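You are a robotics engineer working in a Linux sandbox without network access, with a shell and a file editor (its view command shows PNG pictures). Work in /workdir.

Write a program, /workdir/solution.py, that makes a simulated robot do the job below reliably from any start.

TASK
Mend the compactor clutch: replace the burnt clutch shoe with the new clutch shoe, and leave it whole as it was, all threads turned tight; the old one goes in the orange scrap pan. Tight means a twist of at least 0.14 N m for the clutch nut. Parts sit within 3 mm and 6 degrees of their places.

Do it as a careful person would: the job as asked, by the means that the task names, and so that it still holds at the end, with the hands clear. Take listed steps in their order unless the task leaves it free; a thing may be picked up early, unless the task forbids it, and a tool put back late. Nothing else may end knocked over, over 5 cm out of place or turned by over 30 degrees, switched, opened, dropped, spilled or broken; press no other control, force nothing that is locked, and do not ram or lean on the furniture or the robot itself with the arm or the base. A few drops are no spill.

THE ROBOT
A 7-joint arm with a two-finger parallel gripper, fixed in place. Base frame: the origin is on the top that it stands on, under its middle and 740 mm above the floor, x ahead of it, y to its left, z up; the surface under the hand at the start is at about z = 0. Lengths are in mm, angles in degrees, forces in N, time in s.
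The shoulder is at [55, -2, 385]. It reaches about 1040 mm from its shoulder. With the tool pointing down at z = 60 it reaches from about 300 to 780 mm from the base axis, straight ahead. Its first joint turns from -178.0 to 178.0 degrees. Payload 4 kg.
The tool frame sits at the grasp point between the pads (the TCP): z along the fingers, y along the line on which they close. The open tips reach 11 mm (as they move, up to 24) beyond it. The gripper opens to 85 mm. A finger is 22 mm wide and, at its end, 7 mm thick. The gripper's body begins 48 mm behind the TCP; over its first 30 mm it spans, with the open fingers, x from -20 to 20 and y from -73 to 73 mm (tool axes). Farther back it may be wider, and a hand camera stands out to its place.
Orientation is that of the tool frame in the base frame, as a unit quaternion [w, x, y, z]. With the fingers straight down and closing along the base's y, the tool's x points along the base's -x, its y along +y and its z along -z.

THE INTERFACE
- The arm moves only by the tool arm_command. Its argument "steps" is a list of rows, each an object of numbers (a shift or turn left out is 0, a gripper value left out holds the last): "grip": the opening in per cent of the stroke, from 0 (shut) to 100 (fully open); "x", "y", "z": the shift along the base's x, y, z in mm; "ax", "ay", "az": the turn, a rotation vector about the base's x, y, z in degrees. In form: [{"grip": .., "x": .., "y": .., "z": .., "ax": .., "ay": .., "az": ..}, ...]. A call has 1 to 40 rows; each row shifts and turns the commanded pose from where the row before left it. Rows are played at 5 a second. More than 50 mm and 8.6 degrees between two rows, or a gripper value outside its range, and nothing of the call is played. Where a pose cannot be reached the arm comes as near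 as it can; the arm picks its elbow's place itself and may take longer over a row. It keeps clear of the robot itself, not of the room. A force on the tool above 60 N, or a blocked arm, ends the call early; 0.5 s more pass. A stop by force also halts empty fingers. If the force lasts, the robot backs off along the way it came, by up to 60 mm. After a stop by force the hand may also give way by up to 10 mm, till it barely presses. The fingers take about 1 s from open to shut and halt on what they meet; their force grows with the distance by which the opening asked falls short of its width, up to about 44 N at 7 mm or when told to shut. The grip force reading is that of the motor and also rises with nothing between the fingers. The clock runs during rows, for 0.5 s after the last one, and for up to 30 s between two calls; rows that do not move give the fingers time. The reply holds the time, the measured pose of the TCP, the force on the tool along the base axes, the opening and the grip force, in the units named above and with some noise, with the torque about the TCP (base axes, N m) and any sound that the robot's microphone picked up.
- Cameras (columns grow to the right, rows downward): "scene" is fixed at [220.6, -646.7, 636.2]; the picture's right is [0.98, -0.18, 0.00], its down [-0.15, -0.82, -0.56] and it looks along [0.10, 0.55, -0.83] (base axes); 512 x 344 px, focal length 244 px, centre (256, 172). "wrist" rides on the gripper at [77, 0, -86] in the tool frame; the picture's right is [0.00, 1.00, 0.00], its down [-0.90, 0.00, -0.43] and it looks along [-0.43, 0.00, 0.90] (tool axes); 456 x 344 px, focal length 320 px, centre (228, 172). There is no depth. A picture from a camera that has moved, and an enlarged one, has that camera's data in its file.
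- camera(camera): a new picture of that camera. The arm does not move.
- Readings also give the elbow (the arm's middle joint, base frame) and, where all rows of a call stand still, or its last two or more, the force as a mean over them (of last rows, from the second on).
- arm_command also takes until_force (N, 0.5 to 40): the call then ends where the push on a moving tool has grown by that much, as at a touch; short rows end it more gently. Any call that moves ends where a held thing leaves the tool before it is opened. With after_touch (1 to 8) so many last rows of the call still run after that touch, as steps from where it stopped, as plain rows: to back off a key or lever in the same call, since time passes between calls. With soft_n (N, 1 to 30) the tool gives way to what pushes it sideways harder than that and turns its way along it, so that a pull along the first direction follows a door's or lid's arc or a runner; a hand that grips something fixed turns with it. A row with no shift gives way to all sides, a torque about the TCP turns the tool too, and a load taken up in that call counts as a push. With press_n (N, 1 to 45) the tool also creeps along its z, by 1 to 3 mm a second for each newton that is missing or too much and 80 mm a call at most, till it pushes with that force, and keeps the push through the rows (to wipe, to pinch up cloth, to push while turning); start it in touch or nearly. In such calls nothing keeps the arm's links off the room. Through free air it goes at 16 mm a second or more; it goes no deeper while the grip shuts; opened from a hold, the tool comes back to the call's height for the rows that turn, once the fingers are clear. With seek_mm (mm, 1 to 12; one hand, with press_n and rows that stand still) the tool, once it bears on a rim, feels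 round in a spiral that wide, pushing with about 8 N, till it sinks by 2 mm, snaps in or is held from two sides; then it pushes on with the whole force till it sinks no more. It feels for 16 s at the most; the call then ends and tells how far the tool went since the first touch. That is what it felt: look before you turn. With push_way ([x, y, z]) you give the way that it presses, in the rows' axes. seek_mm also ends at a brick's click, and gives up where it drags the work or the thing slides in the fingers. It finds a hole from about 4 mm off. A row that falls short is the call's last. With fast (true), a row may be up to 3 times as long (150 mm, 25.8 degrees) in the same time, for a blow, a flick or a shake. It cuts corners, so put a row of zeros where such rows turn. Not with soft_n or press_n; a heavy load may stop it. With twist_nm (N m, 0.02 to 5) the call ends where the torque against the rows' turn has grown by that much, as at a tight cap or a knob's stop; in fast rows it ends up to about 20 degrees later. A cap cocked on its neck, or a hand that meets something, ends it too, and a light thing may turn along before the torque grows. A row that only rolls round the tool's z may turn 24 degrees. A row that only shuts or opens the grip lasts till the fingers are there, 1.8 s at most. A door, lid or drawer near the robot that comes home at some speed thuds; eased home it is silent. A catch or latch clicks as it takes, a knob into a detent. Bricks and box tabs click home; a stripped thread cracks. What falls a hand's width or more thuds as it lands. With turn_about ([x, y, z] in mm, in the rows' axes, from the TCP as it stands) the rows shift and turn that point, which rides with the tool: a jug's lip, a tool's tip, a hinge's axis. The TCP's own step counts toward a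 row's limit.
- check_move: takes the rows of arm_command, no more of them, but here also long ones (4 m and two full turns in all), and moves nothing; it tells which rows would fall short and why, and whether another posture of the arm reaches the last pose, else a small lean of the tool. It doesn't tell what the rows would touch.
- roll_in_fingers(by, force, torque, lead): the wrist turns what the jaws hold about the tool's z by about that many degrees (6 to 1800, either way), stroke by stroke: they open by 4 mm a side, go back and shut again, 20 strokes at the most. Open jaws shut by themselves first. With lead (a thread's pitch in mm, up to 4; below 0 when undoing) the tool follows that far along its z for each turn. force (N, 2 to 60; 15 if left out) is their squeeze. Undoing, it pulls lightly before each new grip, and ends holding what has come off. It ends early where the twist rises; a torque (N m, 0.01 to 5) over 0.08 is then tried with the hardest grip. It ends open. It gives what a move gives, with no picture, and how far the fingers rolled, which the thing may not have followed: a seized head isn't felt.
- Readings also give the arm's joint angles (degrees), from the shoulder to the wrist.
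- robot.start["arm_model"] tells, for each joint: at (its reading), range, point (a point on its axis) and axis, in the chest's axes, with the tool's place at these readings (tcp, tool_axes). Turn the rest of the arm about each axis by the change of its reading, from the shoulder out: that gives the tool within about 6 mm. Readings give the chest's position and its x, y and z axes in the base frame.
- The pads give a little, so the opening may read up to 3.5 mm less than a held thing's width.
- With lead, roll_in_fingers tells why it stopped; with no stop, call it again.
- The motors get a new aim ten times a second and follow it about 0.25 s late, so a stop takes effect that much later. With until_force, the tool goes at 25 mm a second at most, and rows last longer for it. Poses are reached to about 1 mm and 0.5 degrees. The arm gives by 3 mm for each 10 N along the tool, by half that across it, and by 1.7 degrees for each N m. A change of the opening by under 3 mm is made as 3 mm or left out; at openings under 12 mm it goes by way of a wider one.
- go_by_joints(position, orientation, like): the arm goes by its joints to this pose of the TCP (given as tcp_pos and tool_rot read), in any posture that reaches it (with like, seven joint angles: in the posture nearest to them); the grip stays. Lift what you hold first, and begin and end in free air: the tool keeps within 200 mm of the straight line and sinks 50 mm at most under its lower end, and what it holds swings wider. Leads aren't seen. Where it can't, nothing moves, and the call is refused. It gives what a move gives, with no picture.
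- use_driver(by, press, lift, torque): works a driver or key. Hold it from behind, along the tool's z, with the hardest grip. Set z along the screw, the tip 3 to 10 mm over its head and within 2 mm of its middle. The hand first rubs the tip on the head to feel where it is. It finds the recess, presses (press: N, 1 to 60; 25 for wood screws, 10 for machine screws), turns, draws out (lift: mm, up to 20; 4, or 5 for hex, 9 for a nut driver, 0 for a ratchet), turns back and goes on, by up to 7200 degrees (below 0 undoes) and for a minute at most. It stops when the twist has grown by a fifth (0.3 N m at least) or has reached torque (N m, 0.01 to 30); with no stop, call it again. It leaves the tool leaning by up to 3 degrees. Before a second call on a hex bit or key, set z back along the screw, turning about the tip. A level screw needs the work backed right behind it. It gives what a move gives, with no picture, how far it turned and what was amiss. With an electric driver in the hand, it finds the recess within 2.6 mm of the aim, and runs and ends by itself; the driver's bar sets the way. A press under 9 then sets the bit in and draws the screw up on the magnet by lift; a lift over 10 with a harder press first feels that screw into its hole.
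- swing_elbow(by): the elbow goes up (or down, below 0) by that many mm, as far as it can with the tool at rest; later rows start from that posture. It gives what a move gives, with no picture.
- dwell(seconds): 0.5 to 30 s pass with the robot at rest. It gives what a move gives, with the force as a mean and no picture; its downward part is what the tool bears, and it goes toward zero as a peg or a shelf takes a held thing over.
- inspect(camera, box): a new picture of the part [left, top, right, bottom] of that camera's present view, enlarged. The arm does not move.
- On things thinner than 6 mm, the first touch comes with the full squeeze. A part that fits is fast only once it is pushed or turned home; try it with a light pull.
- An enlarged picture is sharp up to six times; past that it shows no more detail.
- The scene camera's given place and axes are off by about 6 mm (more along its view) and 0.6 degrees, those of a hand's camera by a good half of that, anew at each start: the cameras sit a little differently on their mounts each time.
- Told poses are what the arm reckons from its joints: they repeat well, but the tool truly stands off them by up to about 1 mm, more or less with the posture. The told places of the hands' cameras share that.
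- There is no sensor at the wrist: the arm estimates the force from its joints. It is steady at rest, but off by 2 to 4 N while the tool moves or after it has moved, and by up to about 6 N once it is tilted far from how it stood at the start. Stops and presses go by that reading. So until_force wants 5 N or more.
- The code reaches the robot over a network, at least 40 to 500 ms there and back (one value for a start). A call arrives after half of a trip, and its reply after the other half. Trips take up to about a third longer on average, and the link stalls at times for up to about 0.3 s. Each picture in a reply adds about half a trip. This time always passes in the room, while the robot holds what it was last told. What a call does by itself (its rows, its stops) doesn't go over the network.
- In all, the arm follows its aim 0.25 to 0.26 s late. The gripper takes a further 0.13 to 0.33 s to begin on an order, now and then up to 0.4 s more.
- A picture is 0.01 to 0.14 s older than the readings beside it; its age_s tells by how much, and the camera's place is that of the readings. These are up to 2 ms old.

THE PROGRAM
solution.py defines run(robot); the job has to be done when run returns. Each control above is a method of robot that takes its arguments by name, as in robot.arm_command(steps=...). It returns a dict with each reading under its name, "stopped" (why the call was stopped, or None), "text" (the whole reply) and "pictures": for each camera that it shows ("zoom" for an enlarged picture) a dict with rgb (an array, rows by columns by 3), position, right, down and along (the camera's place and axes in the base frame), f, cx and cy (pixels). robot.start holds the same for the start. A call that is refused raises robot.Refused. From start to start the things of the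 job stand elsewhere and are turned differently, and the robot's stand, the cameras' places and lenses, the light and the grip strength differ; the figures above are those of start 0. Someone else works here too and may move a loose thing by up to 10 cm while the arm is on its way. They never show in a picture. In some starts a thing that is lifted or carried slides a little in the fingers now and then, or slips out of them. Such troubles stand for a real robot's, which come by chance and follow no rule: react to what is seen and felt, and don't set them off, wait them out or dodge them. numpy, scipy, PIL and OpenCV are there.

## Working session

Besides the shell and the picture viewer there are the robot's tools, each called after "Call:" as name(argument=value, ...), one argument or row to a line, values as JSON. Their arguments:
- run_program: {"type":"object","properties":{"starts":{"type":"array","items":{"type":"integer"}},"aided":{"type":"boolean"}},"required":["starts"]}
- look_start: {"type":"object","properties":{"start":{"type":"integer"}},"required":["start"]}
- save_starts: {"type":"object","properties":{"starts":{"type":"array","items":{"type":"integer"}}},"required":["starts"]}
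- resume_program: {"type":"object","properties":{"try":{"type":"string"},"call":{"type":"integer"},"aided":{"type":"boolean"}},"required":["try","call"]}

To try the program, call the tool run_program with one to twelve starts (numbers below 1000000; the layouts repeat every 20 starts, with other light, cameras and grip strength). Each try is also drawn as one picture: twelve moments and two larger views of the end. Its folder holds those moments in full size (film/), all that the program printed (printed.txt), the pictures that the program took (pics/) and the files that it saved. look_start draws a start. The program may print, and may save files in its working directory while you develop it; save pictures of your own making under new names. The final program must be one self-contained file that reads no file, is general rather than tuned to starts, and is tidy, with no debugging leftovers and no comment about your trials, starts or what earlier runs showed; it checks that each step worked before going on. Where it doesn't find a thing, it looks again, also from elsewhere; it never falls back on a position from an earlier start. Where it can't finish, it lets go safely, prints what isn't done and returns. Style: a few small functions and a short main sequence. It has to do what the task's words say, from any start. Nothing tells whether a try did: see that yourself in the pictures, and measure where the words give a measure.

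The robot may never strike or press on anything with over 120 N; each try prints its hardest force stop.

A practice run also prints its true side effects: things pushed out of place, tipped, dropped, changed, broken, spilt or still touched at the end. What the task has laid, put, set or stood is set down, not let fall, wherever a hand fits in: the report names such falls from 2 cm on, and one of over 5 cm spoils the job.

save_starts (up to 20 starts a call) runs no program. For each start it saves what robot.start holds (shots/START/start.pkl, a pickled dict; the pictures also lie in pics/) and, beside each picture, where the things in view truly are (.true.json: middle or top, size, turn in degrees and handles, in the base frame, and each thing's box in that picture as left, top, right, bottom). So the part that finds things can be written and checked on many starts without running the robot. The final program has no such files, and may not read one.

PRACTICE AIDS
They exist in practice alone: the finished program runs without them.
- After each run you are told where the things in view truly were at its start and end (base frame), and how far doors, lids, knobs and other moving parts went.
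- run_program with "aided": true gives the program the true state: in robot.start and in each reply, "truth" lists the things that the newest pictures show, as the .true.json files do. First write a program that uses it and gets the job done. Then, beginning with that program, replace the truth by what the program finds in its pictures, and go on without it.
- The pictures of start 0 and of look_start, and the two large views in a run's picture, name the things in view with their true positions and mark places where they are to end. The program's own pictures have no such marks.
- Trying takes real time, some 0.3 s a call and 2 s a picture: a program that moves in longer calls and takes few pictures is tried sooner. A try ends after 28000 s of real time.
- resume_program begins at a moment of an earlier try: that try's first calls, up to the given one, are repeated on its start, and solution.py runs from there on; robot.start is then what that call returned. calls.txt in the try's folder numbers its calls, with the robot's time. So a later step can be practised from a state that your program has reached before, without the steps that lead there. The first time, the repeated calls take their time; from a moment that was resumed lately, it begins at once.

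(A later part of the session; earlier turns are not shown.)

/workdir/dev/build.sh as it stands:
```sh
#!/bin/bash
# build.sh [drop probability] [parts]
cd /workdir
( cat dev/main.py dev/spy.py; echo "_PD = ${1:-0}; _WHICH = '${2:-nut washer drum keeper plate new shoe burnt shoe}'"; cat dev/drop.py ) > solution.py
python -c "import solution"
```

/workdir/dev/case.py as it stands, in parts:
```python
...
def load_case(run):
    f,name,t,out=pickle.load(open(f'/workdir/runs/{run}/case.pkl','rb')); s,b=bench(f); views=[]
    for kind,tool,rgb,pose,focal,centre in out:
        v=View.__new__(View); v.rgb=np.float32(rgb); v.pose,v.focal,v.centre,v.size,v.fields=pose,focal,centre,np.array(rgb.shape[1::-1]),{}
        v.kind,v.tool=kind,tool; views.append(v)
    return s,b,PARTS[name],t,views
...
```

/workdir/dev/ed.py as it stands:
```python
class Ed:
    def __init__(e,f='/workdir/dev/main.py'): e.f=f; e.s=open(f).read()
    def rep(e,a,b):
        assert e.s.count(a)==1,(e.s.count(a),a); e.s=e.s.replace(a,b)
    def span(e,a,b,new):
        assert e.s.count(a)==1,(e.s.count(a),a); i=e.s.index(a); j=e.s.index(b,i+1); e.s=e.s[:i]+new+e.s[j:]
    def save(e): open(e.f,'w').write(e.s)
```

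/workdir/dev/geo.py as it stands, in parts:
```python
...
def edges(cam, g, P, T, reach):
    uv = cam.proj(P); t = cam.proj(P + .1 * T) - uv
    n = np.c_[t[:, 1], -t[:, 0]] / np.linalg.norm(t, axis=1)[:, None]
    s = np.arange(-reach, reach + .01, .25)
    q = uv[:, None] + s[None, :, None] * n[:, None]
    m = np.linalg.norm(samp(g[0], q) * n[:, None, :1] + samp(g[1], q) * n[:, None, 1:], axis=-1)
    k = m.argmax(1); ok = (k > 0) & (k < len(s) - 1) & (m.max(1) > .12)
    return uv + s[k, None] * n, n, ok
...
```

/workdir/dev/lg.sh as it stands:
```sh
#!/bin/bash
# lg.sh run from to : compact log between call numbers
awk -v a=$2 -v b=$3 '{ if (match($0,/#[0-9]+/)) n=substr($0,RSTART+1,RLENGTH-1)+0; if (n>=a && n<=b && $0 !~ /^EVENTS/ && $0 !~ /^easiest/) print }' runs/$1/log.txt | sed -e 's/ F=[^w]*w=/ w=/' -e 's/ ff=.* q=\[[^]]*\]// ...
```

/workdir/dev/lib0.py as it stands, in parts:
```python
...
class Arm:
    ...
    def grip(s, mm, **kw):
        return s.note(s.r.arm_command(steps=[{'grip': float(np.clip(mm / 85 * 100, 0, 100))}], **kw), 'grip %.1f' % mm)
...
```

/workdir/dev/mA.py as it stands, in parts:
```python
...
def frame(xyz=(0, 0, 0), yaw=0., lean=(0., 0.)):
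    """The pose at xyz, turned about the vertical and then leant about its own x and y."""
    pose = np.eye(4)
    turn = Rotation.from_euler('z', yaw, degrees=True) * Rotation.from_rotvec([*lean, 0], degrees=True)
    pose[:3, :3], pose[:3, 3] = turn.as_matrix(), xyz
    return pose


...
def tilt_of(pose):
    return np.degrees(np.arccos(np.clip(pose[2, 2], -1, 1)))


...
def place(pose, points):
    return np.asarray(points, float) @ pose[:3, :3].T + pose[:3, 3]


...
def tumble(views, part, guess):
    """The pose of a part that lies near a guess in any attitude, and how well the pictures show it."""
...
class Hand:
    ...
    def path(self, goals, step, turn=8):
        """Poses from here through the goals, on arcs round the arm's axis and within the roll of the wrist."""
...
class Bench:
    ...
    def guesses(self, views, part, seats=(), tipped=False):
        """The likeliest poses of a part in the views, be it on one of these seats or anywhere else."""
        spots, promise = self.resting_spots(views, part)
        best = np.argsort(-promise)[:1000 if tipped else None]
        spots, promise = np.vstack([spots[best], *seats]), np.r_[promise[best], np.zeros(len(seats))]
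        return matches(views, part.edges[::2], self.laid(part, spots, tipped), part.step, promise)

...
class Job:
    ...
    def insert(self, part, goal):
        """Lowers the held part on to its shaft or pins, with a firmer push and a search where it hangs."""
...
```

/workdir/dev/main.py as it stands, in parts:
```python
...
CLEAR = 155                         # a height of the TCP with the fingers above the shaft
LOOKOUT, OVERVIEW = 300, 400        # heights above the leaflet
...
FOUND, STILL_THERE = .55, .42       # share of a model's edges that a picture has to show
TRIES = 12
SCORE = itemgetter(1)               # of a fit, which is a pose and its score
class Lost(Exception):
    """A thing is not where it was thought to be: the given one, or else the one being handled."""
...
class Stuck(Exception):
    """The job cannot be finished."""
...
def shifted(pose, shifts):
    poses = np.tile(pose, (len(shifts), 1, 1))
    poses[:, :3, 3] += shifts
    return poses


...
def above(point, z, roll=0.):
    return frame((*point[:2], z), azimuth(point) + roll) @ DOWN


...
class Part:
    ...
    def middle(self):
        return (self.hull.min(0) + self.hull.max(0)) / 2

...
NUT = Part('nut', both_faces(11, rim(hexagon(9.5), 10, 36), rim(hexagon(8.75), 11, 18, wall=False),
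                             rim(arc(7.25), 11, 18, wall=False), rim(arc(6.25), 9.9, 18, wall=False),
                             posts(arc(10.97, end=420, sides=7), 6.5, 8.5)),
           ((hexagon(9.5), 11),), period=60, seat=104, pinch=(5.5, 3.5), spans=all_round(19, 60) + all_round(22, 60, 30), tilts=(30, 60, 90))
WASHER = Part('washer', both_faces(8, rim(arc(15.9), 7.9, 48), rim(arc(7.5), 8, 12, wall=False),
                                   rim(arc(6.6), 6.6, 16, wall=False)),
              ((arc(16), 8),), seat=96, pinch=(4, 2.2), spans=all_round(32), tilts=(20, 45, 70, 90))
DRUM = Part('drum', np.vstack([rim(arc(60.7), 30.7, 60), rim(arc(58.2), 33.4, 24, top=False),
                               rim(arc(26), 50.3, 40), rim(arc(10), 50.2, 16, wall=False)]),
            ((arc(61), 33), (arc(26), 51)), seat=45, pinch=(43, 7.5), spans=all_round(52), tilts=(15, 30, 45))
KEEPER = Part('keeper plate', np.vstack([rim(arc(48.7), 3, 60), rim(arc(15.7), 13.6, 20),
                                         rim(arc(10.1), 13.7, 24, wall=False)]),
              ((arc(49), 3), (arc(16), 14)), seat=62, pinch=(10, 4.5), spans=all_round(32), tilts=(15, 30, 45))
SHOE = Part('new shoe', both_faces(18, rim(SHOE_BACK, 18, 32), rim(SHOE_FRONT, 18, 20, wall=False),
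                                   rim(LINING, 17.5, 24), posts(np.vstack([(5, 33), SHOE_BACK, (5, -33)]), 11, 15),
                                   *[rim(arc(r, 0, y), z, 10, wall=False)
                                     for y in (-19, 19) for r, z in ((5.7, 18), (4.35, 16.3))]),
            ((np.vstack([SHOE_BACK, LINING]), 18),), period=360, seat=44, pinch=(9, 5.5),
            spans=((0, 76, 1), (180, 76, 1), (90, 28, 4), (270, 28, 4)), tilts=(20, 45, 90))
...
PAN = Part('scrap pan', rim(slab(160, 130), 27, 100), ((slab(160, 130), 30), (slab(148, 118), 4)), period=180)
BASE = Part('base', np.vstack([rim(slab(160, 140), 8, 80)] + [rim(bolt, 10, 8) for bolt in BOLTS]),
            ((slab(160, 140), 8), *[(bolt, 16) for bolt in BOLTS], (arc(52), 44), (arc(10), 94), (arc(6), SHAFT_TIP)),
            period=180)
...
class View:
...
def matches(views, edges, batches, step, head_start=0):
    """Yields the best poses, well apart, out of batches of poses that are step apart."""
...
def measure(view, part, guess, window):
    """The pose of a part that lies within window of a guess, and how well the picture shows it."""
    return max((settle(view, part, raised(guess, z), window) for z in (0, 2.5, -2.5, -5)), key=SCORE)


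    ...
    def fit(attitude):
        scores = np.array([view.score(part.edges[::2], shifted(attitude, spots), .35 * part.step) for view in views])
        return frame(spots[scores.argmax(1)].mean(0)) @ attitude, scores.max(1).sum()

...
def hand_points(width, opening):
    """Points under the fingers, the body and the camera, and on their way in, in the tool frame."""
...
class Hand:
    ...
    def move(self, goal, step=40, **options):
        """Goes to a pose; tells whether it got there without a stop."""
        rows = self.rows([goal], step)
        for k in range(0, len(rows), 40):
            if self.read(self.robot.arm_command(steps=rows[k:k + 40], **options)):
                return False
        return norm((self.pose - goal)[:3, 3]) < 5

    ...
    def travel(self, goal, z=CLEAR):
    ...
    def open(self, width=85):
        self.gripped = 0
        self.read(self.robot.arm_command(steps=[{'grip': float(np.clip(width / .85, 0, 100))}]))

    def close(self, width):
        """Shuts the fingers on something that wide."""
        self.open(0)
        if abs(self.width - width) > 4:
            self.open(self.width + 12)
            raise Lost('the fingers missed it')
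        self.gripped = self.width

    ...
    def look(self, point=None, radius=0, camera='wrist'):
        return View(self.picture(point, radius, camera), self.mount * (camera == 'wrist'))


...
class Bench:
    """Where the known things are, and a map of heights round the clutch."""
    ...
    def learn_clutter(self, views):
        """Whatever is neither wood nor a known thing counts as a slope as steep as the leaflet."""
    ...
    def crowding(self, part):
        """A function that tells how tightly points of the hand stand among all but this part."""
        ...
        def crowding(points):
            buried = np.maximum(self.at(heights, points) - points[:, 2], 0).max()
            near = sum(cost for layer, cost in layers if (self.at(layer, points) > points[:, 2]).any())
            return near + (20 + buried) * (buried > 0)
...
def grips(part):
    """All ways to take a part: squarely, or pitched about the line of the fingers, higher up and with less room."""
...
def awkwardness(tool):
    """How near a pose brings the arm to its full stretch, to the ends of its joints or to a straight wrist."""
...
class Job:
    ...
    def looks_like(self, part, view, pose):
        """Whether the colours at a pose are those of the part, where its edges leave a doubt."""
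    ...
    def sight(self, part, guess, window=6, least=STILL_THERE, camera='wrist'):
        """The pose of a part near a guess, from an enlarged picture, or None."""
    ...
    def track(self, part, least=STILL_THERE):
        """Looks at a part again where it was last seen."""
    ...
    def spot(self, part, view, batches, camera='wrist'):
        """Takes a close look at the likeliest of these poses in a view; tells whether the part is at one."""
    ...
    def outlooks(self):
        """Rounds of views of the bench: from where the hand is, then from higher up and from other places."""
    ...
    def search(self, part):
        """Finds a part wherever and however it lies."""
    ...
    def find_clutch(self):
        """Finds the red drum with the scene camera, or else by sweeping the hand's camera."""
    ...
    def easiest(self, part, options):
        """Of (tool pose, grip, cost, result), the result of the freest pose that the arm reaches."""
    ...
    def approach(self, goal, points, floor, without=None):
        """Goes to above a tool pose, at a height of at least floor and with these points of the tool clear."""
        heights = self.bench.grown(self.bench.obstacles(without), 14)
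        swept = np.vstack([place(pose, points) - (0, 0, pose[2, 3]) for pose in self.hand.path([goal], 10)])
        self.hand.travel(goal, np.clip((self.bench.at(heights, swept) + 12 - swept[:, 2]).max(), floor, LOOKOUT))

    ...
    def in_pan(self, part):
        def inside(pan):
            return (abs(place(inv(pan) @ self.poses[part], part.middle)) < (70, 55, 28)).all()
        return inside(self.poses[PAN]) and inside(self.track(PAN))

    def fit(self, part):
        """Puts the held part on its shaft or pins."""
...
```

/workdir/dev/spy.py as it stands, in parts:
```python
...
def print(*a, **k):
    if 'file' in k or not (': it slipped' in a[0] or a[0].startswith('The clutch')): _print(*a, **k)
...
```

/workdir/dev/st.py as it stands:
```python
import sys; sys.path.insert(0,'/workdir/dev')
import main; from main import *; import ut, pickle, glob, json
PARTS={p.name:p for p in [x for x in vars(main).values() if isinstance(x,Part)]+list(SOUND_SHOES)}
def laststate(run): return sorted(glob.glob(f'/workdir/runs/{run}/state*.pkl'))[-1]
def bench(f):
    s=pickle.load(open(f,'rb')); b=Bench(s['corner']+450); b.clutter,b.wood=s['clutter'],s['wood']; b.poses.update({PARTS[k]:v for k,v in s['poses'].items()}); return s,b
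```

```bash
cd /workdir; cp dev/mB.py dev/main.py; rm dev/mA.py dev/mB.py; cat dev/t12.py; cat dev/case.py; cat dev/t9.py
```

```text
import sys; sys.path.insert(0,'/workdir/dev')
from st import *; from PIL import Image; import time, re
def pic(run,n,mount):
    f=glob.glob(f'/workdir/runs/{run}/pics/{n:03d}_*.json')[0]; d=json.load(open(f)); d['rgb']=np.array(Image.open(f[:-4]+'png').convert('RGB')); return View(d,mount)
def rounds(run,state):
    s,b=bench(f'/workdir/runs/{state}.pkl'); zs=sorted(int(f[-13:-10]) for f in glob.glob(f'/workdir/runs/{run}/pics/*_zoom.json'))
    for m in re.finditer(r'#(\d+) tumble (.*?) \[.*guess \[(.*?)\] score (\S+) (?:TRUE \[(.*?)\])?',open(f'/workdir/runs/{run}/log.txt').read()):
        n=int(m.group(1)); g=np.array(m.group(3).split(),float); V=[pic(run,k,s['mount']) for k in zs if n-12<k<n+25]
        k=np.argmin([sum(norm(v.pixels(g)-v.size/2) for v in V[k:k+4]) for k in range(len(V)-3)])
        yield PARTS[m.group(2)],g,np.array((m.group(5) or '0,0,0').split(','),float),V[k:k+4]
if __name__=='__main__':
  ims=[]
  for run,state in (('028_start0','015_start0/state056'),('029_start11','015_start11/state054')):
    for part,g,c,V in rounds(run,state):
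        t0=time.time(); p,sc=tumble(V,part,frame(g-part.middle)); print(run,(place(p,part.middle)-c).round(1),'t%.0f %.2f %.1fs'%(tilt_of(p),sc,time.time()-t0))
        if run<'029' and norm(g-c)<20: ims+=[ut.draw(v,part.edges,p,1,im=np.uint8(v.rgb)) for v in V]
  ut.tile([i[60:-60,90:-90] for i in ims],4,'/workdir/dev/a.png')
import sys; sys.path.insert(0,'/workdir/dev')
from st import *
def load_case(run):
    f,name,t,out=pickle.load(open(f'/workdir/runs/{run}/case.pkl','rb')); s,b=bench(f); views=[]
    for kind,tool,rgb,pose,focal,centre in out:
        v=View.__new__(View); v.rgb=np.float32(rgb); v.pose,v.focal,v.centre,v.size,v.fields=pose,focal,centre,np.array(rgb.shape[1::-1]),{}
        v.kind,v.tool=kind,tool; views.append(v)
    return s,b,PARTS[name],t,views
if __name__=='__main__':
    ims=[]
    for run in sys.argv[1:]:
        s,b,part,t,views=load_case(run); print(run,part.name,t)
        z=[v for v in views if v.kind=='zoom']; n=[v for v in views if v.kind=='near']
        ims+=[cv2.resize(np.uint8(v.rgb),(228,172),interpolation=cv2.INTER_AREA) for v in ([views[0]]+z[:3]+n[:4]+[views[0]]*8)[:8]]
    ut.tile(ims,4 if len(ims)<=16 else 8,'/workdir/dev/a.png')
import sys; sys.path.insert(0,'/workdir/dev')
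from case import *; import time
def blobs(self, view, part):
    known = self.known(part)
    ground = self.grown(-self.grown(-known, 18), 18)
    spots = np.c_[self.cells, ground.ravel()]
    colours = view.colours(spots)
    heights, rays = self.grown(known, 2), view.pose[:3, 3] - spots
    plain = ~np.isnan(colours[:, 0])
    for z in range(1, 130, 4):
        points = spots + rays * z / rays[:, 2:]
        plain &= self.at(heights, points) < points[:, 2]
    odd = np.zeros(len(spots), np.float32)
    for level in np.unique(spots[plain, 2]):
        same = plain & (spots[:, 2] == level)
        usual = np.nanmedian(colours[same & (self.clutter.ravel() == 0)] if level == 0 else colours[same], 0)
        odd[same] = np.clip(norm((colours[same] - usual) * (.25, 1, 1), axis=1) / .15 - .7, 0, 1)
    odd = odd.reshape(ground.shape)
    inner, outer = (cv2.GaussianBlur(odd, (0, 0), r / self.CELL) for r in (3, part.radius + 4))
    return odd, inner - outer - .0*(self.clutter > 0), spots
CASES=sys.argv[1:] or '020_start0 021_start11 022_start10 024_start4 026_start6'.split()
ims=[]
for run in CASES:
    s,b,part,t,views=load_case(run); c=np.array(t['centre']); print(run,part.name,c,t['tilt'])
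    W=[v for v in views if v.kind=='wide']
    for k,v in enumerate(W[:9]):
        uv=v.pixels(c); inside=((uv>0)&(uv<v.size)).all()
        t0=time.time(); odd,bl,spots=blobs(b,v,part); bl=np.where(b.clutter<20,bl,0); f=bl.ravel().copy(); out=[]
        for n in range(12):
            i=f.argmax(); d=norm(spots[i,:2]-c[:2]); out.append('%s%.2f'%('*' if d<part.radius+10 else '',f[i])); f[norm(spots[:,:2]-spots[i,:2],axis=1)<part.radius+10]=-1
        print('  wide',k,'in' if inside else 'out','%.1fs'%(time.time()-t0),' '.join(out))
        if k<4:
            im=np.uint8(np.dstack([np.clip(bl,0,1),odd*.6,np.clip(b.known(part)/60,0,1)+(b.clutter>0)*.3]).clip(0,1)*255).copy()
            cv2.circle(im,tuple(int(x) for x in b.index(c[None])[0][::-1]),int(part.radius/2+6),(255,255,255),1); ims.append(im[60:-60,60:-60])
ut.tile(ims,4,'/workdir/dev/a.png')
```

```bash
cd /workdir; python dev/t12.py; cat > dev/t18.py <<'EOF'
import sys; sys.path.insert(0,'/workdir/dev')
from case import *; import time
for run in '020_start0 021_start11 022_start10 023_start8 024_start4 025_start10 026_start6 027_start18'.split():
    s,b,part,t,views=load_case(run); c=np.array(t['centre']); W=[v for v in views if v.kind=='wide']; Z=[v for v in views if v.kind=='zoom']
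    G=list(islice(b.guesses(W[1:5],part,[],True),3)); d=[round(norm((place(g,part.middle)-c)[:2])) for g in G]
    g=G[int(np.argmin(d))] if min(d)<15 else frame(c-part.middle)
    p,sc=tumble(Z[:4],part,g); print(run,part.name,c,t['tilt'],len(W),len(Z),d,(place(p,part.middle)-c).round(1),'t%.0f %.2f'%(tilt_of(p),sc))
EOF
python dev/t18.py
```

```text
028_start0 [-1.1 -1.4  0.9] t89 0.67 2.1s
028_start0 [-75.6 -79.9  -3.7] t79 0.18 2.0s
028_start0 [-0.2 -3.1  0.1] t90 0.67 2.0s
028_start0 [-0.1 -3.5 -1.9] t90 0.67 2.2s
028_start0 [ 4.9 -1.1  1. ] t92 0.38 2.2s
029_start11 [-0.4 -0.5  0.9] t91 0.64 2.2s
029_start11 [-0.4 -0.2  2.2] t91 0.61 2.2s
029_start11 [-0.   0.  -0.9] t91 0.36 2.5s
020_start0 nut [ 108. -380.   10.] 90 9 9 [2, 7, 8] [-0.6 -0.9 -1.4] t90 0.72
021_start11 nut [510. 107.  10.] 90 9 9 [1, 6, 208] [-0.  -0.5  0.4] t86 0.67
022_start10 burnt shoe [697. 226.  18.] 90 9 9 [2, 12, 24] [-1.5 -0.4  2.3] t90 0.75
023_start8 drum [474. 157.  57.] 37 9 9 [1, 25, 29] [-0.4  0.2 -0.7] t36 0.86
024_start4 burnt shoe [414. 602.  18.] 90 9 9 [3, 7, 176] [-0.4 -1.6  6.6] t89 0.59
025_start10 drum [486. 157.  75.] 47 9 9 [10, 33, 36] [-1.2 -0.2 -0.3] t47 0.81
026_start6 washer [ 320. -537.   26.] 90 9 9 [140, 282, 267] [ 0.6 -1.6  1.5] t89 0.47
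027_start18 drum [ 443. -329.   25.] 180 9 9 [9, 26, 33] [-0.7  5.5  0.6] t22 0.28
```

```bash
cd /workdir; awk '/#11[3-9]|#12[0-2]/' runs/031_start0/log.txt | cut -c1-330; echo; dev/lg.sh 031_start10 352 362 200;  dev/lg.sh 031_start19 552 558 200
```

```text
    #113 arm_* t=396 [219.9, -488.0, 91.1] roll=0 lean=[0.  0.2] F=[0.6, 0.3, 0.4] w=44.3 ff=0 q=[-65  51  12  93 -15  38  12]  
    #114 arm_ t=398 [220.1, -488.1, 91.5] roll=0 lean=[0.  0.2] F=[0.7, 0.1, 0.6] w=31.9 ff=43 q=[-65  51  12  93 -15  38  12]  
    #116 arm_ t=401 [219.9, -488.3, 128.2] roll=-0 lean=[0.  0.2] F=[0.7, -0.2, -0.3] w=11.5 ff=44 q=[-64  47  13  92 -14  42  12] STOP:stopped in row 5: the held thing left the tool; the commanded pose is now the measured one 
    #117 arm_ t=402 [220.0, -488.3, 128.2] roll=-0 lean=[-0.1  0.2] F=[7.8, -18.6, -41.3] w=11.5 ff=44 q=[-64  47  13  92 -14  43  11]  
    #118 arm_ t=404 [220.0, -488.5, 128.2] roll=0 lean=[-0.3  0.6] F=[1.1, -0.7, -0.4] w=11.5 ff=44 q=[-64  47  13  91 -14  44  11] STOP:stopped in row 1: the arm was blocked (hand on something outside); the commanded pose is now the measured one ['stops so far: 1']
    #119 arm_ t=405 [220.0, -488.5, 128.2] roll=0 lean=[-0.2  0.9] F=[7.6, -19.3, -40.6] w=11.5 ff=44 q=[-64  47  13  91 -14  44  11]  ['stops so far: 1']
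    #120 arm_ t=408 [220.1, -488.5, 128.3] roll=0 lean=[-0.2  0.7] F=[0.8, -0.9, -0.4] w=85.2 ff=0 q=[-64  47  13  91 -14  44  11]  ['stops so far: 1']
  #122 see keeper plate [ 220.4 -488.    62.1] y0 t0.0 d=[0.9 0.6 0.1] score 0.76  TRUE [219.0, -488.0, 69.0] foot 62.0 y134.0 t0
EVENTS #68 nut hold [-1.2 -0.5 -5.1] y0 t0.0 True; #116 SLIP z=128; #118 STOP stopped in row 1: the arm was blocked (hand on som z=128; #116 found keeper plate +6 t0; DROP burnt shoe #157 r253 z26 t24; #197 tumble 0.87; #157 found burnt shoe +40 t24; #215 new shoe hold [ 0.   0.4 -0.9] y-1 t5.8 True; DROP washer #280 r21 z100 t0

 #352 see washer [499.1 190.9 95.9] y24 t0.0 d=[0.6 0.2 0.8] score 0.88 TRUE [501.0, 191.0, 100.0] foot 96.0 y27.0 t0
pick nut
 grip [ 0. 0. 26.5] y0 t0.0 19 31 True 0.0
 #354 arm_ t=784 [499.1, 73.8, 155.4] roll=-70 w=44.4 
 #355 arm_ t=785 [499.1, 73.7, 155.4] roll=-70 w=30.4 
 #356 see nut [492.3 79.2 2.4] y-34 t0.0 d=[-6.3 5.4 2.4] score 0.03 TRUE [420.0, 103.0, 5.0] foot 0.0 y43.0 t0
LOST in pick the nut has moved
search nut
 #357 arm_ t=788 [499.1, 73.7, 155.3] roll=-70 w=84.7 
 #359 see nut [419. 102.5 1.3] y13 t0.0 d=[0.2 0.1 1.3] score 0.95 TRUE [420.0, 103.0, 5.0] foot 0.0 y43.0 t0
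pick nut
 grip [ 0. 0. 26.5] y-120 t0.0 19 31 True 0.0
 #361 arm_ t=792 [417.9, 103.1, 155.1] roll=-123 w=84.7 
 #362 arm_ t=794 [417.7, 103.2, 154.9] roll=-123 w=30.8 
 #552 see washer [499.5 90.9 95.5] y12 t0.0 d=[0.5 0.1 0.5] score 0.83 TRUE [501.0, 90.0, 100.0] foot 96.0 y1.0 t0
pick nut
 grip [ 0. 0. 26.5] y-60 t0.0 19 31 True 0.0
 #554 arm_ t=1034 [499.0, -26.3, 154.8] roll=-58 w=43.5 
 #555 arm_ t=1035 [499.0, -26.1, 154.6] roll=-58 w=30.8 
 #556 see nut [495.7 -18.5 2.8] y-35 t0.0 d=[-3.3 6.9 2.8] score 0.02 TRUE [516.0, -89.0, 5.0] foot 0.0 y-20.0 t0
LOST in pick the nut has moved
search nut
 #557 arm_ t=1038 [499.0, -26.1, 154.6] roll=-58 w=85.1 
```

```bash
cd /workdir; for f in runs/01[246]_*/log.txt runs/031_*/log.txt; do grep -A6 "left the tool" $f | grep -E "^    #" | awk -v f=$f '{match($0,/w=[0-9.]+/); w=substr($0,RSTART+2,RLENGTH-2); if ($0 ~ /left the tool/) {printf "\n%s %s: ", substr(f,6,11), $1}; printf "%s ", w}'; done | tr '\n' ';'
```

```text
;012_start18 #48: 0.0 85.1 ;012_start18 #239: 0.0 85.1 ;012_start6/ #202: 0.0 0.0 85.0 ;014_start11 #205: 0.0 85.1 ;014_start16 #72: 0.0 85.3 ;014_start16 #84: 0.0 85.3 ;014_start16 #98: 0.0 84.8 ;014_start16 #188: 57.2 85.3 ;014_start16 #399: 0.0 0.0 85.3 ;014_start2/ #172: 0.0 85.1 ;014_start9/ #190: 21.1 0.0 85.3 ;016_start10 #52: 0.0 0.0 85.1 ;016_start10 #139: 14.7 0.0 85.1 ;016_start11 #51: 0.0 85.1 ;016_start2/ #241: 0.0 85.1 ;016_start4/ #122: 46.4 0.0 84.7 ;016_start4/ #156: 23.2 0.0 85.1 ;016_start4/ #193: 0.0 0.0 85.1 ;016_start4/ #253: 0.0 85.1 ;016_start4/ #289: 0.0 85.1 ;031_start0/ #116: 11.5 11.5 11.5 11.5 85.2 ;031_start10 #112: 41.1 0.0 84.7 ;031_start10 #206: 21.1 0.0 0.0 84.7 ;031_start16 #268: 41.3 0.0 84.8 ;031_start17 #678: 22.4 34.4 34.4 34.4 85.1 ;031_start19 #205: 0.0 0.0 85.1 ;031_start19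 #420: 17.3 84.7 ;031_start19 #471: 37.6 0.0 85.1 
```

```bash
cd /workdir; awk '/#67[2-9]|#68[0-4]/' runs/031_start17/log.txt | cut -c1-250 | sed 's/q=\[[^]]*\]//'
```

```text
    #673 arm_ t=1228 [314.4, 402.8, 300.5] roll=-68 lean=[0.1 0. ] F=[1.9, 0.4, -2.4] w=85.1 ff=0   
    #674 arm_ t=1229 [314.2, 402.6, 154.2] roll=-69 lean=[-0.4  0.1] F=[2.3, -0.5, -1.6] w=85.1 ff=0   
    #675 arm_ t=1230 [313.7, 402.6, 155.1] roll=-69 lean=[-0.2  0.1] F=[1.8, 0.0, -2.0] w=85.1 ff=0   
  #676 see new shoe [312.  402.4  51.9] y161 t8.6 d=[-3.  -0.2  1.4] score 0.48 fresh 0.50 TRUE [320.0, 387.0, 53.0] foot 44.0 y-45.0 t0
    #677 arm_* t=1234 [307.8, 404.9, 75.3] roll=-78 lean=[-1.6 -8.3] F=[2.1, -0.1, 0.1] w=85.1 ff=0   
    #678 arm_ t=1236 [306.3, 407.8, 85.2] roll=-78 lean=[-2.2 -8.3] F=[1.6, -2.2, 3.8] w=22.4 ff=39  STOP:stopped in row 1: the held thing left the tool; the commanded pose is now the measured one 
    #679 arm_ t=1238 [306.3, 407.7, 85.2] roll=-78 lean=[-2.5 -8.3] F=[1.0, -1.0, -1.9] w=34.4 ff=0   
    #680 arm_ t=1240 [307.4, 408.8, 153.6] roll=-78 lean=[-1.9 -8.6] F=[2.1, -0.4, -3.2] w=34.4 ff=0   
    #681 arm_ t=1241 [305.8, 407.7, 154.6] roll=-78 lean=[-2.3 -8.3] F=[1.8, -0.8, -3.3] w=34.4 ff=0   
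    #682 arm_ t=1242 [305.9, 407.8, 154.5] roll=-78 lean=[-2.3 -8.3] F=[1.6, -0.8, -3.4] w=85.1 ff=0   
  #684 see new shoe [368.9 327.6  -3.4] y-72 t0.0 d=[ 0.6  5.3 -3.4] score 0.30 fresh 0.48 TRUE [369.0, 328.0, 9.0] foot 0.0 y96.0 t180
EVENTS DROP nut #54 r127 z5 t0; #54 found nut +3 t0; DROP washer #90 r110 z4 t0; #90 found washer +3 t0; #94 washer grip w32 o44 t0 c1.0; DROP drum #126 r1 z71 t0; #126 found drum +3 t0; DROP burnt shoe #180 r122 z9 t0; #180 found burnt shoe +11 t0; 
```

```bash
cd /workdir; python - <<'EOF'
import sys; sys.path.insert(0,'/workdir/dev')
from ed import Ed
e=Ed()
e.rep('''FOUND, STILL_THERE = .55, .42       # share of a model's edges that a picture has to show
''','''FOUND, STILL_THERE = .55, .42       # share of a model's edges that a picture has to show
FOUND_ALL_ROUND = .46               # the same as a mean over pictures from all sides
''')
e.rep('''            self.gripped = 0
            raise Lost('it slipped''','''            self.open(self.gripped + 6)
            raise Lost('it slipped''')
e.rep("for back in (0, 50, 100)])","for back in range(0, 101, 12)])")
e.rep("    def travel(self, goal, z=CLEAR):","    def travel(self, goal, z=CLEAR, **options):")
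e.rep("                self.move(pose, step)\n","                self.move(pose, step, **options)\n")
e.rep('''        self.held = None                    # its pose in the tool
''','''        self.held = None                    # its pose in the tool
        self.misses = []                    # tool poses at which it has been tried in vain
''')
e.span("    def sight(","        if score < least",'''    def sight(self, part, guess, window=6, least=STILL_THERE, camera='wrist', turns=(0,)):
        """The pose of a part near a guess or its turns about its middle, from an enlarged picture, or None."""
        view = self.hand.look(place(guess, part.middle), part.radius + window + 5, camera)
        guesses = (guess @ frame(part.middle, turn) @ frame(-part.middle) for turn in turns)
        pose, score = max((measure(view, part, guess, window) for guess in guesses), key=SCORE)
''')
e.span("    def spot(self","    def outlooks(",'''    def spot(self, part, guesses, camera='wrist'):
        """Takes a close look at the first few guesses; tells whether the part is at one."""
        for guess in islice(guesses, 4):
            pose = self.sight(part, guess, 2 * part.step, FOUND, camera, range(0, part.period or 1, 180))
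            if pose is not None:
                self.poses[part] = pose
                return True
        return False

    def spot_tipped(self, part, guesses):
        """Looks from all sides at the first guesses for a part that may lean or stand on edge."""
        for guess in islice(guesses, 2):
            views = list(self.look_around(place(guess, part.middle), LOOKOUT, part.radius + 14))
            pose, score = tumble(views, part, guess)
            if score > FOUND_ALL_ROUND and self.looks_like(part, views[0], pose):
                self.poses[part] = pose
                return True
        return False

    def look_around(self, point, z, radius=0):
        """Views of a point from four sides; far from the clutch the hand feels its way to them."""
        for roll in (-135, -45, 45, 135):
            tool = above(point, z, roll) @ frame((.3 * z, 0, 0))
            far = norm((tool - self.poses[BASE])[:2, 3]) > 280
            self.hand.travel(tool, **{'until_force': 15} if far else {})
            yield self.hand.look(point, radius)

''')
e.span("    def search(self","    def find_clutch(",'''    def search(self, part):
        """Finds a part wherever and however it lies; after vain tries, it first trusts only views from all sides."""
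        seats = [(*place(self.seats[part], part.middle)[:2], part.seat)] if part in self.seats else []
        self.hand.travel(self.hand.pose)
        if not self.hand.gripped:
            self.hand.open()
        for k, outlook in enumerate(self.outlooks()):
            views = []
            for view in outlook:
                views.append(view)
                if (k > 1 or len(self.misses) < 2) and self.spot(part, self.bench.guesses([view], part, seats)):
                    return
            if k and self.spot_tipped(part, self.bench.guesses(views, part, seats, True)):
                return
        raise Stuck(f'the {part.name} is nowhere to be seen')

''')
e.rep('''            return self.spot(DRUM, view, [shifted(frame(), spots[red.sum(0) >= 3])], camera)''','''            poses = shifted(frame(), spots[red.sum(0) >= 3])
            return self.spot(DRUM, matches([view], DRUM.edges[::2], [poses], DRUM.step), camera)''')
e.rep('''        self.search(PAN)
        self.search(SHOE)
        self.bench.learn_clutter(views)
''','''        for part in (PAN, SHOE):
            self.search(part)
            self.bench.learn_clutter(views)
''')
e.span("        pose, seat, hand = self.poses[part]","        self.approach(tool @ frame(",'''        pose, hand = self.poses[part], self.hand
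        options = [(pose @ grip.tool, grip, self.grip_cost(part, grip), grip) for grip in grips(part)]
        self.grip = grip = self.easiest(part, options)
        tool = pose @ grip.tool
        self.misses.append(tool)
''')
e.rep('''        hand.close(grip.width)

''','''        hand.close(grip.width)
        self.misses.clear()

''')
e.rep('''    def pick(self, part):
''','''    def grip_cost(self, part, grip):
        """A grip is worse if it is awkward at the part's seat, or much like one that has just failed."""
        changes = [inv(miss) @ self.poses[part] @ grip.tool for miss in self.misses]
        repeats = sum(norm(change[:3, 3]) < 25 and change[0, 0] > .7 for change in changes)
        later = awkwardness(self.seats[part] @ grip.tool) if part in self.seats and part is not NUT else 0
        return grip.cost + later + 3 * repeats

    def pick(self, part):
''')
e.span("    def in_pan(","    def fit(self",'''    def in_pan(self, part):
        """Whether a part lies wholly in the pan or, if it cannot be taken again, at least with its middle."""
        def inside(pan):
            points = part.hull if len(self.misses) < 4 else part.middle
            return (abs(place(inv(pan) @ self.poses[part], points)) < (79, 64, 45)).all()
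        return inside(self.poses[PAN]) and inside(self.track(PAN))

''')
e.rep('''        missing = None
        for _ in range(TRIES):
''','''        missing, self.misses = None, []
        for _ in range(TRIES):
''')
e.save()
EOF
grep -n "hand_points" dev/main.py; python - <<'EOF'
import sys,time; sys.path.insert(0,'/workdir/dev')
from main import *
print(len(hand_points(32,44)), {p.name:len(list(grips(p))) for p in (NUT,WASHER,DRUM,KEEPER,SHOE)})
b=Bench(np.array([500.,0,0])); b.poses[BASE]=frame((500,0,0)); c=b.crowding(NUT); t=time.time()
for g in grips(WASHER): c(place(frame((400,0,0))@g.tool,hand_points(g.width,g.opening)))
print(time.time()-t)
EOF
```

```text
437:def hand_points(width, opening):
892:        costs = [cost + awkwardness(tool) + crowding(place(tool, hand_points(grip.width, grip.opening)))
913:        self.approach(tool @ frame((0, 0, (CLEAR - tool[2, 3]) / tool[2, 2])), hand_points(85, 85), CLEAR)
943:        points = np.vstack([hand_points(self.grip.width, self.grip.width), place(self.held, part.hull)])
909 {'nut': 528, 'washer': 1056, 'drum': 432, 'keeper plate': 192, 'new shoe': 264}
0.5514504909515381
```

```bash
cd /workdir; dev/build.sh 0.3 && echo ok
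```

```text
ok
```

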